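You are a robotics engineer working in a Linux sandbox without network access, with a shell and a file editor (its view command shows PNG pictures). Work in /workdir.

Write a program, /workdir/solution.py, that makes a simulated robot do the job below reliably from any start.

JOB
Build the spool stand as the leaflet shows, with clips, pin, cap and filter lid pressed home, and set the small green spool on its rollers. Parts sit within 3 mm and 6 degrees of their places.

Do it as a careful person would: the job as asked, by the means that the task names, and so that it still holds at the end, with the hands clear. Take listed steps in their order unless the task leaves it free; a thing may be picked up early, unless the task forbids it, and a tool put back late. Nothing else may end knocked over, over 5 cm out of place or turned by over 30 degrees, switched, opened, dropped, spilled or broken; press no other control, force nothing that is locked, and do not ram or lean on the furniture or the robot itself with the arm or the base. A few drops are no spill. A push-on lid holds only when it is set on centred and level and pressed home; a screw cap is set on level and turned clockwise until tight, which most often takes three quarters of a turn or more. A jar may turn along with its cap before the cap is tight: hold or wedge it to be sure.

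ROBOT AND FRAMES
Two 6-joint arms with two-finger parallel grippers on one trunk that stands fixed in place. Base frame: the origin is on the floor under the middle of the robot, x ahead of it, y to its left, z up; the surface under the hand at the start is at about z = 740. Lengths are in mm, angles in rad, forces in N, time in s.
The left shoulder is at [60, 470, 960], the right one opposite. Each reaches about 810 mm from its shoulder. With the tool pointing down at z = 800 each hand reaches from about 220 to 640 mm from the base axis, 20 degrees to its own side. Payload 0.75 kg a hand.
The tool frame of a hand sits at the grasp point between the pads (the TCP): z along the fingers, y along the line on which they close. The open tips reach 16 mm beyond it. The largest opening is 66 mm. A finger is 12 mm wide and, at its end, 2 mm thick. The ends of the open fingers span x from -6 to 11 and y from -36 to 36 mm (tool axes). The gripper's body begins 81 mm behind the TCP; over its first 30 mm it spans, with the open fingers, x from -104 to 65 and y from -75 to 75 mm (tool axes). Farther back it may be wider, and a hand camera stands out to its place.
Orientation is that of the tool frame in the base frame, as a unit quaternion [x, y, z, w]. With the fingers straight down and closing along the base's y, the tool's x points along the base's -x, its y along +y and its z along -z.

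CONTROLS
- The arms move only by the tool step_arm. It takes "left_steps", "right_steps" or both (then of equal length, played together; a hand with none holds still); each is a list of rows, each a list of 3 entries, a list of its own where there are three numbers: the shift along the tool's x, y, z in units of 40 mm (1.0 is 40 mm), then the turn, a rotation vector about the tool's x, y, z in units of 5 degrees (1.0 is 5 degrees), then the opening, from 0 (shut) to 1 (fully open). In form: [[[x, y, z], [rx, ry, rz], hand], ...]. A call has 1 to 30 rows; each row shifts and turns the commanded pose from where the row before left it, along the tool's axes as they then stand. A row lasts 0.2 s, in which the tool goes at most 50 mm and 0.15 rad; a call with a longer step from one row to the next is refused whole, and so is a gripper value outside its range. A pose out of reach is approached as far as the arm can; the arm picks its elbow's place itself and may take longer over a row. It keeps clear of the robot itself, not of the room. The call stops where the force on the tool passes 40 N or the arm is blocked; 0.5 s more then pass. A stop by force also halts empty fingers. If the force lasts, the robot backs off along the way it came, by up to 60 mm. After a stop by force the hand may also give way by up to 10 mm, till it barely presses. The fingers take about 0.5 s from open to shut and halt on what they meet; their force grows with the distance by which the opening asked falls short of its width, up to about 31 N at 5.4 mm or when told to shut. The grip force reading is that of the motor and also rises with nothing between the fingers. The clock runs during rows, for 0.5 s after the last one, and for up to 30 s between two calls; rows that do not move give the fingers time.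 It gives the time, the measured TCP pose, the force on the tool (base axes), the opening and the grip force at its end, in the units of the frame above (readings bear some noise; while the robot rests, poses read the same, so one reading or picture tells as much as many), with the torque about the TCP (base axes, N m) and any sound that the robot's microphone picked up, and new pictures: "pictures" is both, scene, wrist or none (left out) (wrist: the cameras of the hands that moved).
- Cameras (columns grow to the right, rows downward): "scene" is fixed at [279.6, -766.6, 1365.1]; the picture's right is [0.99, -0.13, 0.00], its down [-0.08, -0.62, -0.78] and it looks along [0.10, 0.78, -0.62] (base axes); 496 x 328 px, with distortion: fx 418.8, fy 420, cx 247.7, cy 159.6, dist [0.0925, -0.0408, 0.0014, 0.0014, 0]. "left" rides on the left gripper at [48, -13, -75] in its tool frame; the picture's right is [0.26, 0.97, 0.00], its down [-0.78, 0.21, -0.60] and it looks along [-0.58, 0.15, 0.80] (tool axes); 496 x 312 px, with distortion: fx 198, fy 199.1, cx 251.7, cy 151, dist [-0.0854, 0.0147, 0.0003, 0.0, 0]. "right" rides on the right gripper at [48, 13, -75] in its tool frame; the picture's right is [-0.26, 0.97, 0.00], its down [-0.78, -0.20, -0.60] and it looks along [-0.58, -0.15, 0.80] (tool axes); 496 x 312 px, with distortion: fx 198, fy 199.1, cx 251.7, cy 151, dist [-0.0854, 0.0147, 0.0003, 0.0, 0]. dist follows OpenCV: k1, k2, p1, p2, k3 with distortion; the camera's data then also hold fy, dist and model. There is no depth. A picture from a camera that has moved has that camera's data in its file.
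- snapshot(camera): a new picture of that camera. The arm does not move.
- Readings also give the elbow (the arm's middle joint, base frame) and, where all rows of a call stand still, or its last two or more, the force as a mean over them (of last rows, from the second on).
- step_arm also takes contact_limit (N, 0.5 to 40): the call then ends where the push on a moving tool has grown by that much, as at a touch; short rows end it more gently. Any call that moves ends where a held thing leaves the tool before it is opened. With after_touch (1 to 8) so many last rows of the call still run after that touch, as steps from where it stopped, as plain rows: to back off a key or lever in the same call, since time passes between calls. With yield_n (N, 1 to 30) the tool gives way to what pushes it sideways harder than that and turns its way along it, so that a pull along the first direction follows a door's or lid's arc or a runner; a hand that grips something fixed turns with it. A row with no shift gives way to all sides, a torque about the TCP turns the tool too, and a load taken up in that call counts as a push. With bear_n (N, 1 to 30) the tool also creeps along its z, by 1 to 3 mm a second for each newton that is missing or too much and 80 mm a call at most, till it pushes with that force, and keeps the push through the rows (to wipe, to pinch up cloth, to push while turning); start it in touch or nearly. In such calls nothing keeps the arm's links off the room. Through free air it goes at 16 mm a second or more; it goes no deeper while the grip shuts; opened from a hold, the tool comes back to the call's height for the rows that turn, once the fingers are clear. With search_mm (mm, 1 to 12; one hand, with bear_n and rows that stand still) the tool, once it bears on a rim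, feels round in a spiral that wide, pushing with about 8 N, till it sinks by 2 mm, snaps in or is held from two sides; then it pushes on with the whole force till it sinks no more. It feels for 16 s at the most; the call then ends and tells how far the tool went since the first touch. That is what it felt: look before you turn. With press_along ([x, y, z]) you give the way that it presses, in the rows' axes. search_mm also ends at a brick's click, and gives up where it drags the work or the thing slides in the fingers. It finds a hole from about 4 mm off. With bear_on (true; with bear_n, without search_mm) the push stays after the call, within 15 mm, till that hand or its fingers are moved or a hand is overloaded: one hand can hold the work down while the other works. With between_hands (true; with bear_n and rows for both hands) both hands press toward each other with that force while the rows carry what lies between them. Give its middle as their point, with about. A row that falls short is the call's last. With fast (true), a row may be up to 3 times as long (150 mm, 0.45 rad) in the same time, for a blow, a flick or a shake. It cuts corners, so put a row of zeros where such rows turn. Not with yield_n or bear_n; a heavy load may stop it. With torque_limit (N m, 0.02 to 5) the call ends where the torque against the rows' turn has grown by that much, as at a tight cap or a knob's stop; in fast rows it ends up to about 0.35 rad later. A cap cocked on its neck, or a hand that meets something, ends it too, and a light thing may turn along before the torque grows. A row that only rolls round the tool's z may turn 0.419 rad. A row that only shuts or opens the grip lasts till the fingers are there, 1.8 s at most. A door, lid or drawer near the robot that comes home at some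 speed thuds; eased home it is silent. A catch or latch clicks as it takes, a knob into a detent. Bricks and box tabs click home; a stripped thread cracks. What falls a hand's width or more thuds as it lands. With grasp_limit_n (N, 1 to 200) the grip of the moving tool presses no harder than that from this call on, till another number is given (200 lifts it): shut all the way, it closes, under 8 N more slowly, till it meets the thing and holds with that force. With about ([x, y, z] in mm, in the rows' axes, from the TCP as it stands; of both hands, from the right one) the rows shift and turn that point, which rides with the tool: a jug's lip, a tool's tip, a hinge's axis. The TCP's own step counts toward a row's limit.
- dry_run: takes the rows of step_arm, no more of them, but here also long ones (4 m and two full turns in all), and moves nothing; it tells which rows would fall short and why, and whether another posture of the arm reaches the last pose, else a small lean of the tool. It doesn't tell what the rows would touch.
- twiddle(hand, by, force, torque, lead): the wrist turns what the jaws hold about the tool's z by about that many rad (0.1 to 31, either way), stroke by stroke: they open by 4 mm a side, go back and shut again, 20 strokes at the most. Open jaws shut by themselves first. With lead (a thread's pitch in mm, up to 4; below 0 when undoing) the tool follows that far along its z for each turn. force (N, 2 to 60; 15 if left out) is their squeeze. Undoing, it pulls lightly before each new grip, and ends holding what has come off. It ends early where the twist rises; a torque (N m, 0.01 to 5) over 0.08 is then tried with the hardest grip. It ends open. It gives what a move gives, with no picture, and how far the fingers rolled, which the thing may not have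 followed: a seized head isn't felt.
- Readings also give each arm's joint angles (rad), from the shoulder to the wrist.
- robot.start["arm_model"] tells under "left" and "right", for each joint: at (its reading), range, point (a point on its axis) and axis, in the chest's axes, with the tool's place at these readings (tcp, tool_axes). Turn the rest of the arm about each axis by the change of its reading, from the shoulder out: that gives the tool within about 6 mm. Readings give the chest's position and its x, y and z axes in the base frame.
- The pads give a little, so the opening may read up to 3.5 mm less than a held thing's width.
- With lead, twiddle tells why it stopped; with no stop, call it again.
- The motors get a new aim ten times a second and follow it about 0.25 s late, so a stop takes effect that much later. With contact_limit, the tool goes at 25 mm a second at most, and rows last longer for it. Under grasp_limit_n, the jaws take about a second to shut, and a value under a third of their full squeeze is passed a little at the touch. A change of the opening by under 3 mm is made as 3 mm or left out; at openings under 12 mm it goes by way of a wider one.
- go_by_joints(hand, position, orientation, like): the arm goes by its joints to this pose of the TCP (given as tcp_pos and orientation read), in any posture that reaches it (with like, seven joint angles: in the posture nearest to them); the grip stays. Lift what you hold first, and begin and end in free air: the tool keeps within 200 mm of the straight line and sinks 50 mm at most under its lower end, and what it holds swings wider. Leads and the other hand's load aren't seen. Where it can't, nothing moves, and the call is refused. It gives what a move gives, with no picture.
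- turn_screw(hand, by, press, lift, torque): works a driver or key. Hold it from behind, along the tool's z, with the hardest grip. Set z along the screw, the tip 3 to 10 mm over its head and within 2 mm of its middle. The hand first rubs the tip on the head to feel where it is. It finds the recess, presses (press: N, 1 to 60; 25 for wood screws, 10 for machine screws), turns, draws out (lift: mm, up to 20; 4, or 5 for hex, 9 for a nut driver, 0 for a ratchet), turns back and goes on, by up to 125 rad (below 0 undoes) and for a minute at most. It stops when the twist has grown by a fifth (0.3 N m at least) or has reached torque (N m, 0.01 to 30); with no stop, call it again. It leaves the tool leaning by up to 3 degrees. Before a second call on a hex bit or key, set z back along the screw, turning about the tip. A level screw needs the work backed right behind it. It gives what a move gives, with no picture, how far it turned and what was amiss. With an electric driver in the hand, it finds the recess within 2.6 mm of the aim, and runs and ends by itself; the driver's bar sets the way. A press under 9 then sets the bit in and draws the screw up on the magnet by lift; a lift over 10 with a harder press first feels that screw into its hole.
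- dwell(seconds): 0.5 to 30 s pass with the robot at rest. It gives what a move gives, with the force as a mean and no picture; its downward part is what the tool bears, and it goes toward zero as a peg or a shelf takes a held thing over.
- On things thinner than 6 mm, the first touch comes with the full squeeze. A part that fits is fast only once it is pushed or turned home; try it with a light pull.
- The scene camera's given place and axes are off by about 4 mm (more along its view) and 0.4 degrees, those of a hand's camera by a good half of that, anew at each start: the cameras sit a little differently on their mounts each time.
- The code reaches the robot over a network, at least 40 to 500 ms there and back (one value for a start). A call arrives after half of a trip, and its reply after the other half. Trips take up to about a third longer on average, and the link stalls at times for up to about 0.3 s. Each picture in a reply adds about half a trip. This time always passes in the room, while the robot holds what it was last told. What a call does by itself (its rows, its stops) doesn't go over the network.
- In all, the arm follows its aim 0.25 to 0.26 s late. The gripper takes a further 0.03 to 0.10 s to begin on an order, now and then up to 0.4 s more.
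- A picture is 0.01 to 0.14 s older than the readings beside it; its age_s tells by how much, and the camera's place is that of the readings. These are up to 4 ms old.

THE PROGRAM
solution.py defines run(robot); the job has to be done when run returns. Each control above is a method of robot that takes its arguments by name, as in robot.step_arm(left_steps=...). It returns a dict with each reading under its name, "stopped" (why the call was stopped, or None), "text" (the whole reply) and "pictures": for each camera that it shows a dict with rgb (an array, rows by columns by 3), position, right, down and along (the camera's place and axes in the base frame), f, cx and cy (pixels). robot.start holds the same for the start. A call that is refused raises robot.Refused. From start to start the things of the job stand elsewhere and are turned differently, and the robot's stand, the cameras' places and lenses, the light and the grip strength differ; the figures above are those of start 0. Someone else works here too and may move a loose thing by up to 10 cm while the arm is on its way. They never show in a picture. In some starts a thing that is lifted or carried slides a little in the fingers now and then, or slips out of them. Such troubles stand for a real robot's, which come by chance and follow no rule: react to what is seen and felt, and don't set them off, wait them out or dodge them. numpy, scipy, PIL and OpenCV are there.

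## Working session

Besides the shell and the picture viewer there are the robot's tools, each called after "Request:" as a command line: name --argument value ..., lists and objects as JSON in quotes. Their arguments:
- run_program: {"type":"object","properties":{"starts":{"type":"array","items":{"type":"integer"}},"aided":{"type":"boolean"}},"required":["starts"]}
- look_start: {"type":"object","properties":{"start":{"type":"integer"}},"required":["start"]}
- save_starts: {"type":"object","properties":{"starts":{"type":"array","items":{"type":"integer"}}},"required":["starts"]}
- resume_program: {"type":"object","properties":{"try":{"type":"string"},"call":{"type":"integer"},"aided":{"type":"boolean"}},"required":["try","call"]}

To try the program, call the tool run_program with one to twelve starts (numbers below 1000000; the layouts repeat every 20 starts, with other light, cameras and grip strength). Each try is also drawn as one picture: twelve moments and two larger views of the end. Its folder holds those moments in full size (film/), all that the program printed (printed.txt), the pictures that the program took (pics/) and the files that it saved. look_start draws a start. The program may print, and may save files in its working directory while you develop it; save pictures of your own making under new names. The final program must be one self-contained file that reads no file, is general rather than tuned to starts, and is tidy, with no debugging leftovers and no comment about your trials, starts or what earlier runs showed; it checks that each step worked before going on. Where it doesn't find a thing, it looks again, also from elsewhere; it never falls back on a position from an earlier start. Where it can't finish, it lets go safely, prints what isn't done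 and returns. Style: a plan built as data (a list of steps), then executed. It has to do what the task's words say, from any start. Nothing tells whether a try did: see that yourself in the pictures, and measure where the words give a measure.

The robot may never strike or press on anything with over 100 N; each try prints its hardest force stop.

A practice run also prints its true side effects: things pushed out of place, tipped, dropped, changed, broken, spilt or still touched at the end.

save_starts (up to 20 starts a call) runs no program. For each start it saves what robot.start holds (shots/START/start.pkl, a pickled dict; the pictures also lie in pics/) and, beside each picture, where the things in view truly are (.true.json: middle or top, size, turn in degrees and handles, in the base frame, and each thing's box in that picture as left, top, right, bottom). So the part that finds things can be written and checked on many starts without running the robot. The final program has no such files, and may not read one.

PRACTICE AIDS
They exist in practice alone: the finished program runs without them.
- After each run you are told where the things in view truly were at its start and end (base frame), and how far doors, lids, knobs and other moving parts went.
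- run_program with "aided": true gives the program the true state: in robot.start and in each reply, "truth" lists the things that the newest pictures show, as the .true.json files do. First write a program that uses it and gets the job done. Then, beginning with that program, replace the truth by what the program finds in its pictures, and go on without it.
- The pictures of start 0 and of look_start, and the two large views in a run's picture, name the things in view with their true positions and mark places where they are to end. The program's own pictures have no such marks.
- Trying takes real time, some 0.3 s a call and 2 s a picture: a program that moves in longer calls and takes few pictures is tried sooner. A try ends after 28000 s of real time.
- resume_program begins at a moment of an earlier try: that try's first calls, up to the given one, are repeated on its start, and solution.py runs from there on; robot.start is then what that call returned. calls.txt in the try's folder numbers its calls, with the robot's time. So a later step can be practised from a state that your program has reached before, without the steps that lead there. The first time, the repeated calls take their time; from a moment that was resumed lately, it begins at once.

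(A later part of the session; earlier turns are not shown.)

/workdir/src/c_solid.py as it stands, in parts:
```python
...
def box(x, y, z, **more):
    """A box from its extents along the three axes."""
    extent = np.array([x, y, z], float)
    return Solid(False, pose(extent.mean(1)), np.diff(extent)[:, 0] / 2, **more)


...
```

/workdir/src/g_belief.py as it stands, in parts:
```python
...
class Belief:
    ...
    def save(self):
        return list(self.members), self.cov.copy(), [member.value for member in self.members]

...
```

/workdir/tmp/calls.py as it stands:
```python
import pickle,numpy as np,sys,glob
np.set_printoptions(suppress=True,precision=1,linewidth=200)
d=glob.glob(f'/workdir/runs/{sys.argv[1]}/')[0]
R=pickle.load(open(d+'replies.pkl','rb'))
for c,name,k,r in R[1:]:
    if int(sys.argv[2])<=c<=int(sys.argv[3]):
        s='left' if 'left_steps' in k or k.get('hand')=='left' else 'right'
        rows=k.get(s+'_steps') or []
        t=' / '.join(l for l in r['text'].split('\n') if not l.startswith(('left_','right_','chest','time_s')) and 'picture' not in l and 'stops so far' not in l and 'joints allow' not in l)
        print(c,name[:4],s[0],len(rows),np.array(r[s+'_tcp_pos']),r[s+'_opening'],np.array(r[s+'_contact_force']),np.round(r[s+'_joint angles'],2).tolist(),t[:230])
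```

Request:
run_program --starts '[412,413,414,415,416,417,418,419,420,421,422,423]'

```text
start 412: the program ran to its end; ended at 774 s after 317 calls; force stops 0; side effects: none; picture: runs/045_start412/film.png
truly, at the start (base frame, mm): spool stand base middle [341.0, -16.0, 750.0], turned -98.0 degrees; side cheek middle [348.0, 395.0, 770.0], turned -103.0 degrees; spool roller middle [347.0, 304.0, 758.0], turned -103.0 degrees; side cheek middle [406.0, 382.0, 770.0], turned -103.0 degrees; spool roller middle [335.0, 251.0, 758.0], turned -103.0 degrees; filter pot middle [424.0, -245.0, 761.0], turned -105.0 degrees; filter wad middle [406.0, -312.0, 759.0], turned -105.0 degrees; guide pulley middle [478.0, -332.0, 751.0], turned -105.0 degrees; small green spool middle [477.0, 311.0, 814.0], turned -103.0 degrees; axle clip middle [353.0, -220.0, 756.0], turned -105.0 degrees; axle clip middle [339.0, -273.0, 756.0], turned -105.0 degrees; axle clip middle [324.0, -327.0, 756.0], turned -105.0 degrees; axle clip middle [310.0, -380.0, 756.0], turned -105.0 degrees; filter lid middle [387.0, -385.0, 752.0], turned -105.0 degrees; pulley pin middle [497.0, -264.0, 764.0], turned -105.0 degrees; pin cap middle [459.0, -404.0, 751.0], turned -105.0 degrees
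truly, at the end (base frame, mm): spool stand base middle [380.0, -19.0, 750.0], turned -39.0 degrees; side cheek middle [322.0, -15.0, 772.0], turned -40.0 degrees; spool roller middle [315.0, 36.0, 780.0], turned -40.0 degrees; side cheek middle [365.0, 37.0, 772.0], turned 140.0 degrees; spool roller middle [373.0, -13.0, 780.0], turned 140.0 degrees; filter pot middle [420.0, -52.0, 763.0], turned -88.0 degrees; guide pulley middle [458.0, -83.0, 767.0], turned -122.0 degrees; small green spool middle [343.0, 10.0, 851.0], turned -40.0 degrees; axle clip middle [336.0, 61.0, 798.0], turned 140.0 degrees; axle clip middle [293.0, 9.0, 798.0], turned -40.0 degrees; axle clip middle [351.0, -40.0, 798.0], turned -40.0 degrees; filter lid middle [420.0, -52.0, 782.0], turned -78.0 degrees; pin cap middle [458.0, -83.0, 783.0], turned -64.0 degrees; spool stand fittings tray middle [405.0, -326.0, 748.0], turned -104.0 degrees; spool stand parts tray middle [419.0, 324.0, 746.0], turned -103.0 degrees

start 413: the program ran to its end; ended at 668 s after 298 calls; force stops 0; side effects: none; picture: runs/045_start413/film.png
truly, at the start (base frame, mm): spool stand base middle [405.0, -4.0, 750.0], turned -166.0 degrees; side cheek middle [320.0, 395.0, 770.0], turned -94.0 degrees; spool roller middle [333.0, 305.0, 758.0], turned -94.0 degrees; side cheek middle [380.0, 390.0, 770.0], turned -94.0 degrees; spool roller middle [329.0, 250.0, 758.0], turned -94.0 degrees; filter pot middle [420.0, -167.0, 761.0], turned -94.0 degrees; filter wad middle [415.0, -236.0, 759.0], turned -94.0 degrees; guide pulley middle [490.0, -242.0, 751.0], turned -94.0 degrees; small green spool middle [461.0, 331.0, 814.0], turned -94.0 degrees; axle clip middle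 [346.0, -156.0, 756.0], turned -94.0 degrees; axle clip middle [342.0, -211.0, 756.0], turned -94.0 degrees; axle clip middle [338.0, -266.0, 756.0], turned -94.0 degrees; axle clip middle [333.0, -321.0, 756.0], turned -94.0 degrees; filter lid middle [409.0, -311.0, 752.0], turned -94.0 degrees; pulley pin middle [495.0, -172.0, 764.0], turned -94.0 degrees; pin cap middle [484.0, -317.0, 751.0], turned -94.0 degrees
truly, at the end (base frame, mm): spool stand base middle [382.0, -24.0, 750.0], turned -27.0 degrees; side cheek middle [325.0, -33.0, 772.0], turned -26.0 degrees; spool roller middle [306.0, 14.0, 780.0], turned -27.0 degrees; spool roller middle [374.0, -20.0, 780.0], turned 153.0 degrees; filter pot middle [428.0, -47.0, 763.0], turned -77.0 degrees; guide pulley middle [472.0, -69.0, 767.0], turned -94.0 degrees; small green spool middle [340.0, -2.0, 851.0], turned -27.0 degrees; axle clip middle [359.0, -50.0, 798.0], turned 153.0 degrees; axle clip middle [291.0, -17.0, 798.0], turned 152.0 degrees; filter lid middle [428.0, -47.0, 782.0], turned -66.0 degrees; pin cap middle [472.0, -69.0, 783.0], turned -60.0 degrees; spool stand parts tray middle [401.0, 334.0, 746.0], turned -94.0 degrees; spool stand fittings tray middle [415.0, -250.0, 748.0], turned -94.0 degrees

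start 414: the program ran to its end; ended at 631 s after 298 calls; force stops 0; side effects: none; picture: runs/045_start414/film.png
truly, at the start (base frame, mm): spool stand base middle [344.0, 90.0, 750.0], turned 96.0 degrees; side cheek middle [329.0, 453.0, 770.0], turned -89.0 degrees; spool roller middle [351.0, 364.0, 758.0], turned -89.0 degrees; side cheek middle [389.0, 454.0, 770.0], turned -89.0 degrees; spool roller middle [352.0, 309.0, 758.0], turned -89.0 degrees; filter pot middle [400.0, -157.0, 761.0], turned -87.0 degrees; filter wad middle [404.0, -226.0, 759.0], turned -87.0 degrees; guide pulley middle [479.0, -222.0, 751.0], turned -87.0 degrees; small green spool middle [475.0, 402.0, 814.0], turned -89.0 degrees; axle clip middle [325.0, -156.0, 756.0], turned -87.0 degrees; axle clip middle [328.0, -211.0, 756.0], turned -87.0 degrees; axle clip middle [332.0, -266.0, 756.0], turned -87.0 degrees; axle clip middle [335.0, -321.0, 756.0], turned -87.0 degrees; filter lid middle [409.0, -301.0, 752.0], turned -87.0 degrees; pulley pin middle [475.0, -152.0, 764.0], turned -87.0 degrees; pin cap middle [484.0, -297.0, 751.0], turned -87.0 degrees
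truly, at the end (base frame, mm): spool stand base middle [380.0, -4.0, 750.0], turned -17.0 degrees; side cheek middle [325.0, -22.0, 772.0], turned -17.0 degrees; side cheek middle [345.0, 42.0, 772.0], turned 163.0 degrees; spool roller middle [372.0, -2.0, 780.0], turned 163.0 degrees; filter pot middle [430.0, -20.0, 763.0], turned -93.0 degrees; guide pulley middle [476.0, -34.0, 767.0], turned -108.0 degrees; small green spool middle [336.0, 12.0, 851.0], turned -17.0 degrees; axle clip middle [382.0, 31.0, 798.0], turned -18.0 degrees; axle clip middle [309.0, 54.0, 798.0], turned -17.0 degrees; axle clip middle [361.0, -34.0, 798.0], turned 162.0 degrees; axle clip middle [289.0, -11.0, 798.0], turned 162.0 degrees; filter lid middle [430.0, -20.0, 782.0], turned -75.0 degrees; pin cap middle [476.0, -34.0, 783.0], turned -70.0 degrees; spool stand parts tray middle [415.0, 401.0, 746.0], turned -89.0 degrees; spool stand fittings tray middle [413.0, -232.0, 748.0], turned -85.0 degrees; spool stand leaflet middle [704.0, 216.0, 873.0], turned -76.0 degrees

start 415: the program ran to its end; ended at 698 s after 328 calls; force stops 0; side effects: none; picture: runs/045_start415/film.png
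truly, at the start (base frame, mm): spool stand base middle [466.0, 52.0, 750.0], turned -74.0 degrees; side cheek middle [360.0, 396.0, 770.0], turned -95.0 degrees; spool roller middle [373.0, 305.0, 758.0], turned -95.0 degrees; side cheek middle [420.0, 391.0, 770.0], turned -95.0 degrees; spool roller middle [368.0, 251.0, 758.0], turned -95.0 degrees; filter pot middle [479.0, -203.0, 761.0], turned -106.0 degrees; filter wad middle [459.0, -270.0, 759.0], turned -106.0 degrees; guide pulley middle [531.0, -291.0, 751.0], turned -106.0 degrees; small green spool middle [500.0, 330.0, 814.0], turned -95.0 degrees; axle clip middle [408.0, -177.0, 756.0], turned -106.0 degrees; axle clip middle [393.0, -230.0, 756.0], turned -106.0 degrees; axle clip middle [378.0, -283.0, 756.0], turned -106.0 degrees; axle clip middle [362.0, -336.0, 756.0], turned -106.0 degrees; filter lid middle [439.0, -342.0, 752.0], turned -106.0 degrees; pulley pin middle [551.0, -223.0, 764.0], turned -106.0 degrees; pin cap middle [511.0, -363.0, 751.0], turned -106.0 degrees
truly, at the end (base frame, mm): spool stand base middle [426.0, -21.0, 750.0], turned -38.0 degrees; side cheek middle [368.0, -18.0, 772.0], turned -38.0 degrees; side cheek middle [409.0, 36.0, 772.0], turned -38.0 degrees; spool roller middle [419.0, -15.0, 780.0], turned 143.0 degrees; filter pot middle [467.0, -52.0, 763.0], turned -115.0 degrees; small green spool middle [388.0, 8.0, 851.0], turned -37.0 degrees; axle clip middle [338.0, 5.0, 798.0], turned -38.0 degrees; axle clip middle [398.0, -42.0, 798.0], turned 141.0 degrees; filter lid middle [467.0, -52.0, 782.0], turned -82.0 degrees; pin cap middle [505.0, -82.0, 783.0], turned -66.0 degrees; spool stand parts tray middle [440.0, 334.0, 746.0],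 turned -95.0 degrees; spool stand fittings tray middle [453.0, -281.0, 748.0], turned -105.0 degrees

start 416: the program ran to its end; ended at 621 s after 306 calls; force stops 0; side effects: none; picture: runs/045_start416/film.png
truly, at the start (base frame, mm): spool stand base middle [484.0, 33.0, 750.0], turned 47.0 degrees; side cheek middle [364.0, 355.0, 770.0], turned -74.0 degrees; spool roller middle [409.0, 275.0, 758.0], turned -74.0 degrees; side cheek middle [422.0, 372.0, 770.0], turned -74.0 degrees; spool roller middle [424.0, 223.0, 758.0], turned -74.0 degrees; filter pot middle [455.0, -168.0, 761.0], turned -88.0 degrees; filter wad middle [458.0, -238.0, 759.0], turned -88.0 degrees; guide pulley middle [533.0, -235.0, 751.0], turned -88.0 degrees; small green spool middle [518.0, 345.0, 814.0], turned -74.0 degrees; axle clip middle [380.0, -167.0, 756.0], turned -88.0 degrees; axle clip middle [382.0, -222.0, 756.0], turned -88.0 degrees; axle clip middle [384.0, -277.0, 756.0], turned -88.0 degrees; axle clip middle [387.0, -331.0, 756.0], turned -88.0 degrees; filter lid middle [461.0, -313.0, 752.0], turned -88.0 degrees; pulley pin middle [530.0, -165.0, 764.0], turned -88.0 degrees; pin cap middle [536.0, -310.0, 751.0], turned -88.0 degrees
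truly, at the end (base frame, mm): spool stand base middle [424.0, -17.0, 750.0], turned -22.0 degrees; side cheek middle [367.0, -31.0, 772.0], turned -22.0 degrees; spool roller middle [415.0, -14.0, 780.0], turned 158.0 degrees; filter pot middle [471.0, -37.0, 763.0], turned -81.0 degrees; guide pulley middle [517.0, -55.0, 767.0], turned 52.0 degrees; small green spool middle [380.0, 1.0, 851.0], turned -22.0 degrees; axle clip middle [402.0, -45.0, 798.0], turned 158.0 degrees; axle clip middle [332.0, -17.0, 798.0], turned 157.0 degrees; filter lid middle [471.0, -37.0, 782.0], turned -50.0 degrees; pin cap middle [517.0, -55.0, 783.0], turned -120.0 degrees; spool stand parts tray middle [461.0, 327.0, 746.0], turned -74.0 degrees; spool stand fittings tray middle [461.0, -238.0, 748.0], turned -87.0 degrees

start 417: the program ran to its end; ended at 596 s after 280 calls; force stops 0; side effects: none; picture: runs/045_start417/film.png
truly, at the start (base frame, mm): spool stand base middle [396.0, 18.0, 750.0], turned -140.0 degrees; side cheek middle [321.0, 359.0, 770.0], turned -80.0 degrees; spool roller middle [356.0, 274.0, 758.0], turned -80.0 degrees; side cheek middle [381.0, 369.0, 770.0], turned -80.0 degrees; spool roller middle [366.0, 220.0, 758.0], turned -80.0 degrees; filter pot middle [425.0, -254.0, 761.0], turned -102.0 degrees; filter wad middle [409.0, -322.0, 759.0], turned -102.0 degrees; guide pulley middle [483.0, -338.0, 751.0], turned -102.0 degrees; small green spool middle [473.0, 331.0, 814.0], turned -80.0 degrees; axle clip middle [352.0, -233.0, 756.0], turned -102.0 degrees; axle clip middle [341.0, -286.0, 756.0], turned -102.0 degrees; axle clip middle [329.0, -340.0, 756.0], turned -102.0 degrees; axle clip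 middle [317.0, -394.0, 756.0], turned -102.0 degrees; filter lid middle [393.0, -395.0, 752.0], turned -102.0 degrees; pulley pin middle [498.0, -270.0, 764.0], turned -102.0 degrees; pin cap middle [466.0, -412.0, 751.0], turned -102.0 degrees
truly, at the end (base frame, mm): spool stand base middle [317.0, -44.0, 750.0], turned -104.0 degrees; side cheek middle [362.0, -6.0, 772.0], turned -104.0 degrees; side cheek middle [296.0, 10.0, 772.0], turned 76.0 degrees; spool roller middle [320.0, -35.0, 780.0], turned -104.0 degrees; guide pulley middle [293.0, -142.0, 767.0], turned -70.0 degrees; small green spool middle [330.0, 2.0, 851.0], turned -104.0 degrees; axle clip middle [305.0, 47.0, 798.0], turned -104.0 degrees; axle clip middle [286.0, -26.0, 798.0], turned -104.0 degrees; filter lid middle [305.0, -94.0, 782.0], turned -65.0 degrees; pin cap middle [293.0, -142.0, 783.0], turned -48.0 degrees; spool stand fittings tray middle [410.0, -335.0, 748.0], turned -102.0 degrees; spool stand parts tray middle [414.0, 320.0, 746.0], turned -80.0 degrees

start 418: the program ran to its end; ended at 767 s after 299 calls; force stops 0; side effects: none; picture: runs/045_start418/film.png
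truly, at the start (base frame, mm): spool stand base middle [429.0, -9.0, 750.0], turned -52.0 degrees; side cheek middle [363.0, 339.0, 770.0], turned -85.0 degrees; spool roller middle [391.0, 252.0, 758.0], turned -85.0 degrees; side cheek middle [423.0, 345.0, 770.0], turned -85.0 degrees; spool roller middle [396.0, 198.0, 758.0], turned -85.0 degrees; filter pot middle [475.0, -221.0, 761.0], turned -88.0 degrees; filter wad middle [477.0, -291.0, 759.0], turned -88.0 degrees; guide pulley middle [552.0, -288.0, 751.0], turned -88.0 degrees; small green spool middle [512.0, 299.0, 814.0], turned -85.0 degrees; axle clip middle [399.0, -219.0, 756.0], turned -88.0 degrees; axle clip middle [401.0, -274.0, 756.0], turned -88.0 degrees; axle clip middle [403.0, -329.0, 756.0], turned -88.0 degrees; axle clip middle [405.0, -384.0, 756.0], turned -88.0 degrees; filter lid middle [480.0, -366.0, 752.0], turned -88.0 degrees; pulley pin middle [549.0, -218.0, 764.0], turned -88.0 degrees; pin cap middle [555.0, -363.0, 751.0], turned -88.0 degrees
truly, at the end (base frame, mm): spool stand base middle [420.0, -20.0, 750.0], turned -41.0 degrees; side cheek middle [362.0, -15.0, 772.0], turned -41.0 degrees; spool roller middle [355.0, 36.0, 780.0], turned -41.0 degrees; side cheek middle [406.0, 36.0, 772.0], turned 139.0 degrees; spool roller middle [413.0, -14.0, 780.0], turned 139.0 degrees; filter pot middle [460.0, -54.0, 763.0], turned -86.0 degrees; guide pulley middle [496.0, -87.0, 767.0], turned -141.0 degrees; small green spool middle [384.0, 11.0, 851.0], turned -41.0 degrees; axle clip middle [333.0, 10.0, 798.0], turned -41.0 degrees; axle clip middle [391.0, -40.0, 798.0], turned -42.0 degrees; axle clip middle [435.0, 12.0, 798.0], turned -40.0 degrees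; axle clip middle [378.0, 61.0, 798.0], turned -40.0 degrees; filter lid middle [460.0, -54.0, 782.0], turned -63.0 degrees; pin cap middle [496.0, -86.0, 783.0], turned -107.0 degrees; spool stand fittings tray middle [480.0, -304.0, 748.0], turned -88.0 degrees; spool stand parts tray middle [453.0, 292.0, 746.0], turned -85.0 degrees

start 419: the program ran to its end; ended at 660 s after 283 calls; force stops 0; side effects: none; picture: runs/045_start419/film.png
truly, at the start (base frame, mm): spool stand base middle [333.0, 90.0, 750.0], turned 81.0 degrees; side cheek middle [310.0, 447.0, 770.0], turned -90.0 degrees; spool roller middle [329.0, 358.0, 758.0], turned -90.0 degrees; side cheek middle [370.0, 447.0, 770.0], turned -90.0 degrees; spool roller middle [329.0, 303.0, 758.0], turned -90.0 degrees; filter pot middle [432.0, -132.0, 761.0], turned -92.0 degrees; filter wad middle [429.0, -202.0, 759.0], turned -92.0 degrees; guide pulley middle [504.0, -206.0, 751.0], turned -92.0 degrees; small green spool middle [455.0, 392.0, 814.0], turned -90.0 degrees; axle clip middle [357.0, -124.0, 756.0], turned -92.0 degrees; axle clip middle [355.0, -179.0, 756.0], turned -92.0 degrees; axle clip middle [352.0, -234.0, 756.0], turned -92.0 degrees; axle clip middle [350.0, -289.0, 756.0], turned -92.0 degrees; filter lid middle [426.0, -277.0, 752.0], turned -92.0 degrees; pulley pin middle [507.0, -136.0, 764.0], turned -92.0 degrees; pin cap middle [501.0, -281.0, 751.0], turned -92.0 degrees
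truly, at the end (base frame, mm): spool stand base middle [354.0, 11.0, 750.0], turned -26.0 degrees; side cheek middle [297.0, 1.0, 772.0], turned -26.0 degrees; spool roller middle [277.0, 49.0, 780.0], turned -26.0 degrees; side cheek middle [326.0, 62.0, 772.0], turned 154.0 degrees; filter pot middle [399.0, -9.0, 768.0], turned -104.0 degrees; guide pulley middle [444.0, -33.0, 767.0], turned -161.0 degrees; small green spool middle [312.0, 33.0, 851.0], turned -26.0 degrees; axle clip middle [331.0, -16.0, 798.0], turned 154.0 degrees; axle clip middle [263.0, 18.0, 798.0], turned -26.0 degrees; axle clip middle [292.0, 79.0, 798.0], turned -26.0 degrees; axle clip middle [360.0, 46.0, 798.0], turned -26.0 degrees; filter lid middle [397.0, -3.0, 786.0], turned -73.0 degrees; pin cap middle [445.0, -32.0, 783.0], turned -57.0 degrees; spool stand parts tray middle [395.0, 391.0, 746.0], turned -90.0 degrees; spool stand fittings tray middle [432.0, -215.0, 748.0], turned -92.0 degrees; spool stand leaflet middle [666.0, 232.0, 873.0], turned -90.0 degrees

start 420: the program ran to its end; ended at 673 s after 275 calls; force stops 0; side effects: none; picture: runs/045_start420/film.png
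truly, at the start (base frame, mm): spool stand base middle [432.0, 56.0, 750.0], turned 91.0 degrees; side cheek middle [369.0, 394.0, 770.0], turned -84.0 degrees; spool roller middle [399.0, 308.0, 758.0], turned -84.0 degrees; side cheek middle [428.0, 401.0, 770.0], turned -84.0 degrees; spool roller middle [405.0, 253.0, 758.0], turned -84.0 degrees; filter pot middle [434.0, -185.0, 761.0], turned -75.0 degrees; filter wad middle [452.0, -252.0, 759.0], turned -75.0 degrees; guide pulley middle [525.0, -233.0, 751.0], turned -75.0 degrees; small green spool middle [519.0, 357.0, 814.0], turned -84.0 degrees; axle clip middle [360.0, -199.0, 756.0], turned -75.0 degrees; axle clip middle [374.0, -252.0, 756.0], turned -75.0 degrees; axle clip middle [388.0, -305.0, 756.0], turned -75.0 degrees; axle clip middle [402.0, -358.0, 756.0], turned -75.0 degrees; filter lid middle [471.0, -325.0, 752.0], turned -75.0 degrees; pulley pin middle [507.0, -166.0, 764.0], turned -75.0 degrees; pin cap middle [543.0, -306.0, 751.0], turned -75.0 degrees
truly, at the end (base frame, mm): spool stand base middle [363.0, -16.0, 750.0], turned -40.0 degrees; side cheek middle [304.0, -11.0, 772.0], turned -40.0 degrees; spool roller middle [298.0, 40.0, 780.0], turned -40.0 degrees; spool roller middle [357.0, -9.0, 780.0], turned 140.0 degrees; filter pot middle [402.0, -50.0, 763.0], turned -53.0 degrees; guide pulley middle [440.0, -81.0, 767.0], turned -133.0 degrees; small green spool middle [328.0, 17.0, 851.0], turned -40.0 degrees; axle clip middle [275.0, 13.0, 798.0], turned -40.0 degrees; axle clip middle [333.0, -36.0, 798.0], turned -41.0 degrees; filter lid middle [402.0, -50.0, 782.0], turned -39.0 degrees; pin cap middle [440.0, -81.0, 783.0], turned -94.0 degrees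; spool stand parts tray middle [459.0, 349.0, 746.0], turned -84.0 degrees; spool stand fittings tray middle [456.0, -262.0, 748.0], turned -75.0 degrees

start 421: the program ran to its end; ended at 665 s after 299 calls; force stops 0; side effects: none; picture: runs/045_start421/film.png
truly, at the start (base frame, mm): spool stand base middle [476.0, 100.0, 750.0], turned -74.0 degrees; side cheek middle [331.0, 474.0, 770.0], turned -85.0 degrees; spool roller middle [359.0, 387.0, 758.0], turned -85.0 degrees; side cheek middle [391.0, 479.0, 770.0], turned -85.0 degrees; spool roller middle [364.0, 332.0, 758.0], turned -85.0 degrees; filter pot middle [389.0, -148.0, 761.0], turned -75.0 degrees; filter wad middle [407.0, -215.0, 759.0], turned -75.0 degrees; guide pulley middle [480.0, -195.0, 751.0], turned -75.0 degrees; small green spool middle [481.0, 434.0, 814.0], turned -85.0 degrees; axle clip middle [315.0, -163.0, 756.0], turned -75.0 degrees; axle clip middle [330.0, -216.0, 756.0], turned -75.0 degrees; axle clip middle [344.0, -269.0, 756.0], turned -75.0 degrees; axle clip middle [359.0, -322.0, 756.0], turned -75.0 degrees; filter lid middle [427.0, -287.0, 752.0], turned -75.0 degrees; pulley pin middle [461.0, -128.0, 764.0], turned -75.0 degrees; pin cap middle [500.0, -267.0, 751.0], turned -75.0 degrees
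truly, at the end (base frame, mm): spool stand base middle [381.0, 20.0, 750.0], turned -22.0 degrees; side cheek middle [324.0, 7.0, 772.0], turned -22.0 degrees; side cheek middle [350.0, 70.0, 772.0], turned 158.0 degrees; filter pot middle [429.0, 1.0, 763.0], turned -68.0 degrees; guide pulley middle [474.0, -18.0, 767.0], turned 82.0 degrees; small green spool middle [337.0, 39.0, 851.0], turned -22.0 degrees; axle clip middle [360.0, -7.0, 798.0], turned 157.0 degrees; axle clip middle [289.0, 21.0, 798.0], turned 158.0 degrees; axle clip middle [315.0, 84.0, 798.0], turned -22.0 degrees; axle clip middle [385.0, 56.0, 798.0], turned -22.0 degrees; filter lid middle [429.0, 1.0, 782.0], turned -46.0 degrees; pin cap middle [474.0, -18.0, 783.0], turned -33.0 degrees; spool stand parts tray middle [421.0, 427.0, 746.0], turned -85.0 degrees; spool stand fittings tray middle [412.0, -226.0, 748.0], turned -75.0 degrees

start 422: the program ran to its end; ended at 726 s after 319 calls; force stops 0; side effects: none; picture: runs/045_start422/film.png
truly, at the start (base frame, mm): spool stand base middle [427.0, 53.0, 750.0], turned 108.0 degrees; side cheek middle [290.0, 416.0, 770.0], turned -85.0 degrees; spool roller middle [317.0, 329.0, 758.0], turned -85.0 degrees; side cheek middle [350.0, 421.0, 770.0], turned -85.0 degrees; spool roller middle [322.0, 274.0, 758.0], turned -85.0 degrees; filter pot middle [350.0, -186.0, 761.0], turned -94.0 degrees; filter wad middle [345.0, -256.0, 759.0], turned -94.0 degrees; guide pulley middle [420.0, -261.0, 751.0], turned -94.0 degrees; small green spool middle [439.0, 375.0, 814.0], turned -85.0 degrees; axle clip middle [275.0, -177.0, 756.0], turned -94.0 degrees; axle clip middle [272.0, -231.0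, 756.0], turned -94.0 degrees; axle clip middle [268.0, -286.0, 756.0], turned -94.0 degrees; axle clip middle [265.0, -341.0, 756.0], turned -94.0 degrees; filter lid middle [341.0, -331.0, 752.0], turned -94.0 degrees; pulley pin middle [425.0, -191.0, 764.0], turned -94.0 degrees; pin cap middle [415.0, -336.0, 751.0], turned -94.0 degrees
truly, at the end (base frame, mm): spool stand base middle [332.0, -16.0, 750.0], turned -6.0 degrees; side cheek middle [282.0, -46.0, 772.0], turned -6.0 degrees; spool roller middle [247.0, -7.0, 780.0], turned -6.0 degrees; spool roller middle [323.0, -15.0, 780.0], turned 174.0 degrees; filter pot middle [384.0, -21.0, 763.0], turned -83.0 degrees; guide pulley middle [432.0, -27.0, 767.0], turned -76.0 degrees; small green spool middle [285.0, -10.0, 851.0], turned -5.0 degrees; axle clip middle [319.0, -49.0, 798.0], turned 174.0 degrees; axle clip middle [244.0, -42.0, 798.0], turned 173.0 degrees; filter lid middle [384.0, -21.0, 782.0], turned -71.0 degrees; pin cap middle [432.0, -27.0, 784.0], turned -67.0 degrees; spool stand parts tray middle [379.0, 369.0, 746.0], turned -85.0 degrees; spool stand fittings tray middle [349.0, -266.0, 748.0], turned -93.0 degrees

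start 423: the program ran to its end; ended at 737 s after 335 calls; force stops 0; side effects: none; picture: runs/045_start423/film.png
truly, at the start (base frame, mm): spool stand base middle [486.0, 37.0, 750.0], turned 67.0 degrees; side cheek middle [345.0, 430.0, 770.0], turned -87.0 degrees; spool roller middle [369.0, 342.0, 758.0], turned -87.0 degrees; side cheek middle [405.0, 433.0, 770.0], turned -87.0 degrees; spool roller middle [372.0, 287.0, 758.0], turned -87.0 degrees; filter pot middle [432.0, -186.0, 761.0], turned -80.0 degrees; filter wad middle [443.0, -255.0, 759.0], turned -80.0 degrees; guide pulley middle [517.0, -242.0, 751.0], turned -80.0 degrees; small green spool middle [493.0, 383.0, 814.0], turned -87.0 degrees; axle clip middle [357.0, -193.0, 756.0], turned -80.0 degrees; axle clip middle [366.0, -247.0, 756.0], turned -80.0 degrees; axle clip middle [375.0, -302.0, 756.0], turned -80.0 degrees; axle clip middle [384.0, -356.0, 756.0], turned -80.0 degrees; filter lid middle [456.0, -329.0, 752.0], turned -80.0 degrees; pulley pin middle [506.0, -173.0, 764.0], turned -80.0 degrees; pin cap middle [530.0, -316.0, 751.0], turned -80.0 degrees
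truly, at the end (base frame, mm): spool stand base middle [407.0, -25.0, 750.0], turned -25.0 degrees; side cheek middle [350.0, -36.0, 772.0], turned -25.0 degrees; spool roller middle [399.0, -22.0, 780.0], turned 155.0 degrees; filter pot middle [453.0, -47.0, 763.0], turned -58.0 degrees; guide pulley middle [499.0, -68.0, 767.0], turned 177.0 degrees; small green spool middle [364.0, -5.0, 851.0], turned -25.0 degrees; axle clip middle [385.0, -52.0, 798.0], turned 154.0 degrees; axle clip middle [316.0, -20.0, 798.0], turned 155.0 degrees; filter lid middle [453.0, -47.0, 782.0], turned -25.0 degrees; pin cap middle [499.0, -67.0, 783.0], turned -62.0 degrees; spool stand parts tray middle [433.0, 381.0, 746.0], turned -88.0 degrees; spool stand fittings tray middle [449.0, -264.0, 748.0], turned -81.0 degrees
```

```bash
cd /workdir && cat tmp/final.py | head -30; ls runs/045_start419 | grep -vE '^v0|^ck' | tr '\n' ' '; python3 tmp/sum.py 045 | grep -vE '^\s*$|things' | sed -E 's/\([lr][0-9]+,0\/0\)//g' | cut -c1-420
```

```text
import pickle,sys,glob,re,numpy as np
# last true place of each part in the base's frame
np.set_printoptions(suppress=True,precision=0,linewidth=200)
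for d in sorted(sum([glob.glob(f'/workdir/runs/{a}*/') for a in sys.argv[1:]],[])):
    R=pickle.load(open(d+'replies.pkl','rb'));base=sp=None
    for c,name,k,r in R[1:]:
        for t in r.get('truth') or []:
            if t['name']=='spool stand base': base=t
            if 'green' in t['name']: sp=t
    a=np.radians(base['yaw']);p=np.array(sp['centre'])-base['centre']
    print(d[14:-1],'spool x %.1f y %.1f z %.0f yaw %.0f'%(p[0]*np.cos(a)+p[1]*np.sin(a)+47.5,-p[0]*np.sin(a)+p[1]*np.cos(a),sp['centre'][2],(sp['yaw']-base['yaw']+90)%180-90),sp['tilt'])
calls.txt film film.png log.pkl pics printed.txt replies.pkl solution.py ## 045_start412
   45:cheek.t.ttt 64:cheek(l5,5/5).ttt 78:roller(l5,0/5).tttt 93:roller.ttt.<1,-1,-24>.<1,-1,-24>tttt 113:clip(r39,10/10).tppp 128:clip.ttpppp.ttppp 151:clip.tpp 165:clip.tpp 179:filter.t.ttt 195:wad.<-1,4,4>ttt 208:lid.<-2,1,-11>.<-2,0,-10>tp 221:pin.tstppTpp 246:pulley.ttt 259:cap.ttp 273:spool?0.?0tt 
   !spool on the rollers, attempt 1: the part sits off its middle
   296:spool?0.?0tt
## 045_start413
   34:cheek.ttt 49:cheek(l8,10/10).ttt.ttt 69:roller(l4,0/5).tttt 83:roller.tttt 99:clip.ttpp 116:clip.tttppp 133:clip.ttpp 149:clip.ttpp 166:filter.t.t.t.tt 188:wad 
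   !193 forget wad [ 416.8 -233.4  743.8]
   !wad in the pot, attempt 1: the part is no longer there
   197:wad(r64,2/0).ttt 210:lid(r11,1/0).tsp 224:pin.tspp 240:pulley.ts 256:cap.tt.ttp 276:spool?0.?0tt
## 045_start414
   39:cheek.ttt 54:cheek(l8,10/10).tt.t.t.tt.tttt 85:roller.tttt 100:roller.tttt 114:clip(r34,5/5).tpppp.tppp 137:clip.ttpppp 155:clip.ttpp 169:clip.ttppp 184:filter(r24,5/5).tt 196:wad(r67,5/5).ttt 209:lid(r14,5/5).tspp 223:pin(r54,5/5).tsppTpp 251:pulley(r60,5/5).ts 263:cap(r30,10/10).<-4,-0,-2>ttp 278:spool?0.?0tt
## 045_start415
   37:cheek(l6,5/5).ttt 51:cheek(l11,15/15).ttt 66:roller(l8,0/10).tttt 80:roller.tttt 95:clip(r57,15/15*).ttppp 113:clip(r58,10/10*).tppp 127:clip.ttpp 142:clip.tpp 155:filter(r26,5/5).t.t.tt.tt 177:wad(r69,5/5).tt 190:lid(r16,5/5).ts.ts 209:pin(r55,5/5).tsppTppp 238:pulley(r60,5/5).ts 252:cap(r28,5/5) 
   !cap on the pin, attempt 1: the part is not as it was
   256:cap(r29,5/5)..ttppTp 283:spool(l5,10/5)?0.?0tt 
   !spool on the rollers, attempt 1: the part sits off its middle
   307:spool(l6,10/10)?0.?0tt
## 045_start416
   32:cheek(l7,5/5).tttt 49:cheek(l8,2/0).tt 
   !cheek in its slot, attempt 1: the part stands proud of its place
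   64:cheek(l2,2/0).ttt 81:roller(l8,0/10).tttt 98:roller.tttt 112:clip(r51,10/10*).ttppp 129:clip(r39,10/10).t.tppp 147:clip.ttpp 162:clip.ttpp 176:filter(r27,5/5).tt 189:wad(r70,10/10).ttt 203:lid(r16,10/10).tp 218:pin(r58,10/10).tsppTppp 246:pulley(r64,5/5) 
   !252 reseat inf -> 55
  .ts 259:cap(r33,10/10)S 
   !268 forget cap [ 535.8 -310.1  742.9]
   !cap on the pin, attempt 1: the part is not in the fingers
   270:cap(r35,10/10).ttpp 285:spool(l5,10/5)?0.?0tt
## 045_start417
   33:cheek.tt 48:cheek(l8,10/10).ttt 64:roller.tttt 78:roller.tttt 92:clip(r28,5/5).tttpp 110:clip.t.ttpp 127:clip.ttpp 144:clip.ttp 157:filter.tt 169:wad.ttt 183:lid.ts.ts 201:pin.tsppTpp 226:pulley.ts 238:cap.tpp 253:spool?0.?0tt
## 045_start418
   32:cheek.tttt 48:cheek(l8,2/0).tt?0.ttt 67:roller(l7,0/10).tttt 82:roller.tttt 96:clip(r54,10/10*).tpppp.tppp 118:clip(r51,10/10*).ttpp 135:clip.tpp 148:clip.ttppp 163:filter.tt 176:wad(r67,5/5).ttt 190:lid(r13,5/5).ts.ts.ts 214:pin.tsppTpp 241:pulley.ttt 254:cap(r25,5/5).tt.tt.ttpp 277:spool(l5,5/5)?0.tt
## 045_start419
   32:cheek.ttt 49:cheek(l8,10/10).ttt 63:roller.tttt 77:roller.ttttt.<-1,0,-24>.<-1,-0,-24>tttt 99:clip(r49,5/5*).ttpppp.<2,0,6>ttppp 123:clip(r50,5/5*).ttpppp.tppp 147:clip.tpp 162:clip.ttpp 176:filter.tt 189:wad(r66,5/5).tt 201:lid(r13,5/5).ts 214:pin.tspp 231:pulley.ts 246:cap(r25,5/5).tp 262:spool?0.?0ttt
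## 045_start420
   40:cheek.ttt 54:cheek(l6,5/5).t?0.?0ttt 73:roller.tttt 87:roller.tttt 103:clip(r39,10/10).t.tppp 122:clip.t.ttpp 141:clip.ttppp 157:clip.tttppp 174:filter.tt 186:wad.tt 199:lid.ts 211:pin.tspp 228:pulley.ttt 243:cap.tpp 256:spool.tt
## 045_start421
   30:cheek.ttt 44:cheek(l8,10/10).tt.t.ttt.tt.ttt 76:roller.tttt 91:roller.tttt 106:clip(r53,10/10*).ttpppp.ttpp 129:clip(r52,10/10*).tpp 143:clip.tt.ttpp 162:clip.tt.tppp 180:filter(r27,5/5).tt 193:wad(r69,10/10)A..ttt 207:lid(r16,10/10).ts 219:pin(r56,10/10).tsppTpp 246:pulley(r62,5/5).ts.ts 264:cap(r32,10/10).tp 279:spool?0.<-0,6,0>?0tt
## 045_start422
   40:cheek.ttttt 57:cheek(l8,10/10).t.tt.ttt 80:roller(l2,1/0).tttt 94:roller.tttt 110:clip.ttppp 126:clip.tpp 141:clip.ttp 154:clip.ttppp 169:filter.tt 181:wad.ttt 197:lid.ts.tsp 218:pin.ts.ttpp 241:pulley.ts 254:cap(r24,5/5)..ttp 271:spool.?0tt 
   !spool on the rollers, attempt 1: the part sits off its middle
   296:spool?0.?0tt
## 045_start423
   ! 14 forget holder [242.7   9.6 744. ]
   33:cheek(l7,5/5).ttt 50:cheek(l7,1/0).ttt 65:roller(l6,0/10).tttt 79:roller.ttt.<1,0,10>.<1,0,10>tttt 101:clip(r48,5/5*).ttppp 118:clip.tpppp.ttppp 140:clip.t.tpp 158:clip.ttp 172:filter(r24,5/5).tt 185:wad(r67,5/5).tt 197:lid(r13,5/5).ts..tpp 218:pin(r52,5/5).ts.tsppTp 248:pulley(r58,5/5).ts.tstt.ts 276:cap(r29,10/10).tp 293:spool(l6,5/5)?0.?0ttt?0.?0tt
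```

```bash
cd /workdir && awk '/176 ==/{f=1} /214 ==/{f=0} f' runs/045_start419/printed.txt | cut -c1-210; python3 - <<'EOF'
import glob
from PIL import Image
fs=[f for f in sorted(glob.glob('runs/045_start419/v*.jpg')) if any(k in f for k in ('pot_left','wad_left','lid_seat','lid_left','pin_left'))]
w,h=496,312
W=Image.new('RGB',(w*3,h*2))
for i,f in enumerate(fs[:6]): W.paste(Image.open(f).crop((248,110,744,422)),(w*(i%3),h*(i//3)))
W.save('tmp/o.png'); print([f.split('/')[-1] for f in fs])
EOF
```

```text
176 == filter pot in its hole right price 22 lean 0/0
177 hover True 1.00 [-0.4 -0.2 0.0 | 0.1 0.0 -0.0]
178 around True 0.98 [-2.1 0.0 0.6 | -0.1 -0.0 0.9]
181 shut 28.6 32.7 True 0.95 [0.1 -0.3 0.3 | 0.6 -0.1 -0.0]
183 seat 1.00 [-0.1 0.4 46.5 | 0.0 0.1 0.0]
183 load 0.91 [-0.6 0.1 -0.3 | -0.4 -1.4 -2.6]
184 seat 1.00 [1.3 0.7 20.7 | 0.1 -0.1 0.3]
185 try 10.5 [0.1 -0.1 8.1 | 0.1 0.0 -0.2] [1.7 3.9 3.2] 
186 try 2.5 [0.0 -0.2 0.3 | 0.1 -0.1 -0.2] [ 0.2 -0.2  6.7] 
189 left True 0.91 [0.0 -0.3 1.4 | 1.3 -0.0 0.5] 
189 == wad in the pot right price 66 lean 5/5
190 hover True 0.98 [-0.5 -0.6 -1.7 | 0.5 -0.1 4.1]
191 around True 0.94 [0.4 1.9 -2.0 | 0.4 -0.5 -2.4]
193 shut 17.8 32.6 True 0.79 [1.6 0.4 0.7 | 0.5 0.0 -2.4]
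195 seat 0.99 [-1.5 0.5 62.5 | -0.1 -0.5 -0.1]
195 load 0.73 [-1.8 -0.5 -0.4 | 0.0 -0.2 2.6]
196 seat 1.00 [0.2 0.4 33.2 | -0.1 0.5 0.1]
197 try 26.5 [0.9 -1.4 21.9 | -0.1 0.2 -0.5] [3.9 3.4 2. ] 
198 try 14.5 [1.1 -0.4 11.3 | 0.1 -0.0 -0.0] [-4.7 -7.9  6.2] 
201 left True 1.00 [0.4 0.0 1.0 | 0.5 1.8 -0.0] 
201 == lid on the pot right price 13 lean 5/5
202 hover True 0.91 [-0.1 0.0 -0.0 | -0.0 -0.0 0.3]
203 around True 0.95 [-2.3 0.4 -1.0 | 0.3 -0.2 -0.1]
206 shut 35.1 33.1 True 0.82 [0.1 -0.1 -0.9 | -0.0 -0.2 -0.1]
208 seat 1.00 [-1.1 -1.5 35.4 | -0.5 0.4 0.2]
208 load 0.90 [0.1 -0.2 1.1 | 0.0 3.0 6.4]
209 seat 0.99 [-1.1 -1.1 8.7 | 0.1 0.1 -0.0]
210 try 2.5 [0.6 -0.5 4.3 | 0.0 -0.1 0.0] [ -9.2 -12.5   0.9] 
211 search 2.5 [0.3 0.2 -0.0 | 0.0 -0.1 -0.1] [-4.8 -7.2  6.5] the right tool went since the first touch: [-0.8, -0.5, -0.9] / heard: snap / stopped in row 2 (right hand): it sank and bears again, or is held fr
214 left True 0.83 [0.4 -0.2 -0.5 | 0.8 -0.1 -0.1] snapped
['v0189_pot_left.jpg', 'v0201_wad_left.jpg', 'v0208_lid_seat.jpg', 'v0209_lid_seat.jpg', 'v0214_lid_left.jpg', 'v0231_pin_left.jpg']
```

View /workdir/tmp/o.png

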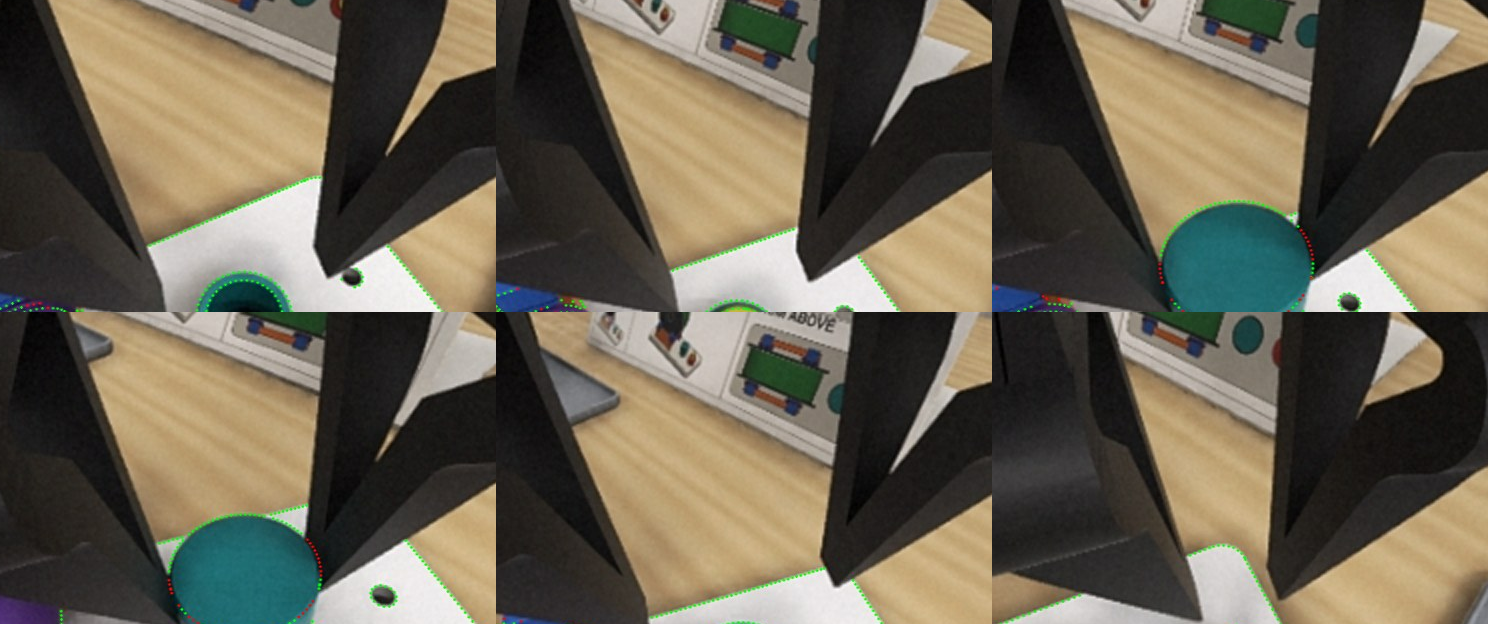

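```bash
cd /workdir && awk '/231 ==/{f=1} /262 ==/{f=0} f' runs/045_start419/printed.txt | cut -c1-170;  python3 tmp/calls.py 045_start419 241 246 | cut -c1-100; cat > tmp/mont.py <<'EOF'
import glob,sys
from PIL import Image
run=sys.argv[1]; keys=sys.argv[2].split(','); box=eval(sys.argv[3]) if len(sys.argv)>3 else (248,312,744,624)
fs=[f for f in sorted(glob.glob(f'/workdir/runs/{run}/v*.jpg')) if any(k in f for k in keys)][:9]
w,h=400,int(400*(box[3]-box[1])/(box[2]-box[0]))
W=Image.new('RGB',(w*3,h*((len(fs)+2)//3)))
for i,f in enumerate(fs): W.paste(Image.open(f).crop(box).resize((w,h)),(w*(i%3),h*(i//3)))
W.save('/workdir/tmp/o.png'); print([f.split('/')[-1][:-4] for f in fs])
EOF
python3 tmp/mont.py 045_start419 pin_left,pulley_load,pulley_left,cap_load,cap_left,spool_left
```

```text
231 == pulley on the pin right price 53 lean 0/0
234 hover True 0.95 [-0.4 -0.2 0.0 | 0.0 0.0 -2.8]
235 around True 0.92 [1.6 -0.4 -3.2 | -0.1 0.3 -4.5]
238 shut 30.4 33.3 True 0.98 [-1.2 -0.7 0.8 | -0.1 0.6 3.7]
240 seat 1.00 [0.9 -4.1 59.8 | -0.6 0.5 -0.2]
240 load 0.85 [1.5 -0.0 -1.0 | 0.1 -0.8 -4.4]
241 seat 1.00 [-1.2 -0.7 28.4 | -0.0 -0.0 0.0]
242 try 22.5 [0.5 0.8 26.1 | -0.1 0.0 -0.1] [-11.3 -13.9   1.8] 
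243 search 22.5 [-0.6 1.2 1.1 | 0.3 -0.7 -2.0] [0.7 0.3 6.5] the right tool went since the first touch: [-2.0, -0.8, -0.2]
246 left True 0.90 [-0.4 -0.4 0.9 | -0.3 0.1 -0.0] 
246 == cap on the pin right price 25 lean 5/5
249 hover True 0.87 [-0.3 -0.1 0.0 | 0.0 0.0 -4.7]
250 around True 0.89 [0.9 0.7 2.1 | 0.2 -0.4 -0.6]
254 shut 13.9 33.0 True 0.91 [-0.3 -0.3 -0.3 | 0.5 -0.6 -0.5]
256 seat 0.99 [-1.2 0.8 42.4 | 0.2 0.0 0.3]
256 load 0.86 [-0.7 -0.1 1.3 | -0.8 -2.9 1.0]
257 seat 0.98 [0.5 -1.5 13.8 | -0.5 -0.0 -0.2]
258 try 7.0 [0.2 -0.2 4.4 | -0.1 -0.0 -0.0] [-0.7 -0.2  3. ] 
259 press 8 [0.2 0.5 -0.5 | 0.2 0.2 0.2] [-8.  -7.7 10. ] heard: snap
262 left True 0.94 [-0.0 0.5 1.4 | 1.0 -1.2 -0.0] snapped
241 step r 4 [446.9 -39.3 804.7] 30.4 [2.  2.4 2.8] [0.85, 1.02, 0.0, 0.76, -0.03, 1.37, 2.17] 
242 step r 3 [448.6 -37.9 802.4] 30.4 [-11.3 -13.9   1.8] [0.85, 1.04, 0.0, 0.73, -0.03, 1.38, 2.17]
243 step r 2 [447.1 -38.1 777.3] 30.4 [11.7  6.8  5.6] [0.85, 1.05, 0.0, 0.79, -0.04, 1.29, 2.2] the
244 step r 2 [446.9 -38.2 777.3] 30.4 [13.9 11.3  1. ] [0.85, 1.04, 0.0, 0.8, -0.04, 1.28, 2.2] 
245 step r 3 [437.8 -31.4 776.8] 44.5 [10.1 10.3  2.3] [0.87, 1.04, 0.0, 0.8, -0.04, 1.29, 2.2] 
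246 step r 4 [424.5 -25.3 817.2] 44.4 [-0.4 -0.4 -5.4] [0.89, 0.98, 0.0, 0.8, -0.03, 1.37, 2.2] 
['v0231_pin_left', 'v0240_pulley_load', 'v0246_pulley_left', 'v0256_cap_load', 'v0262_cap_left', 'v0281_spool_left']
```

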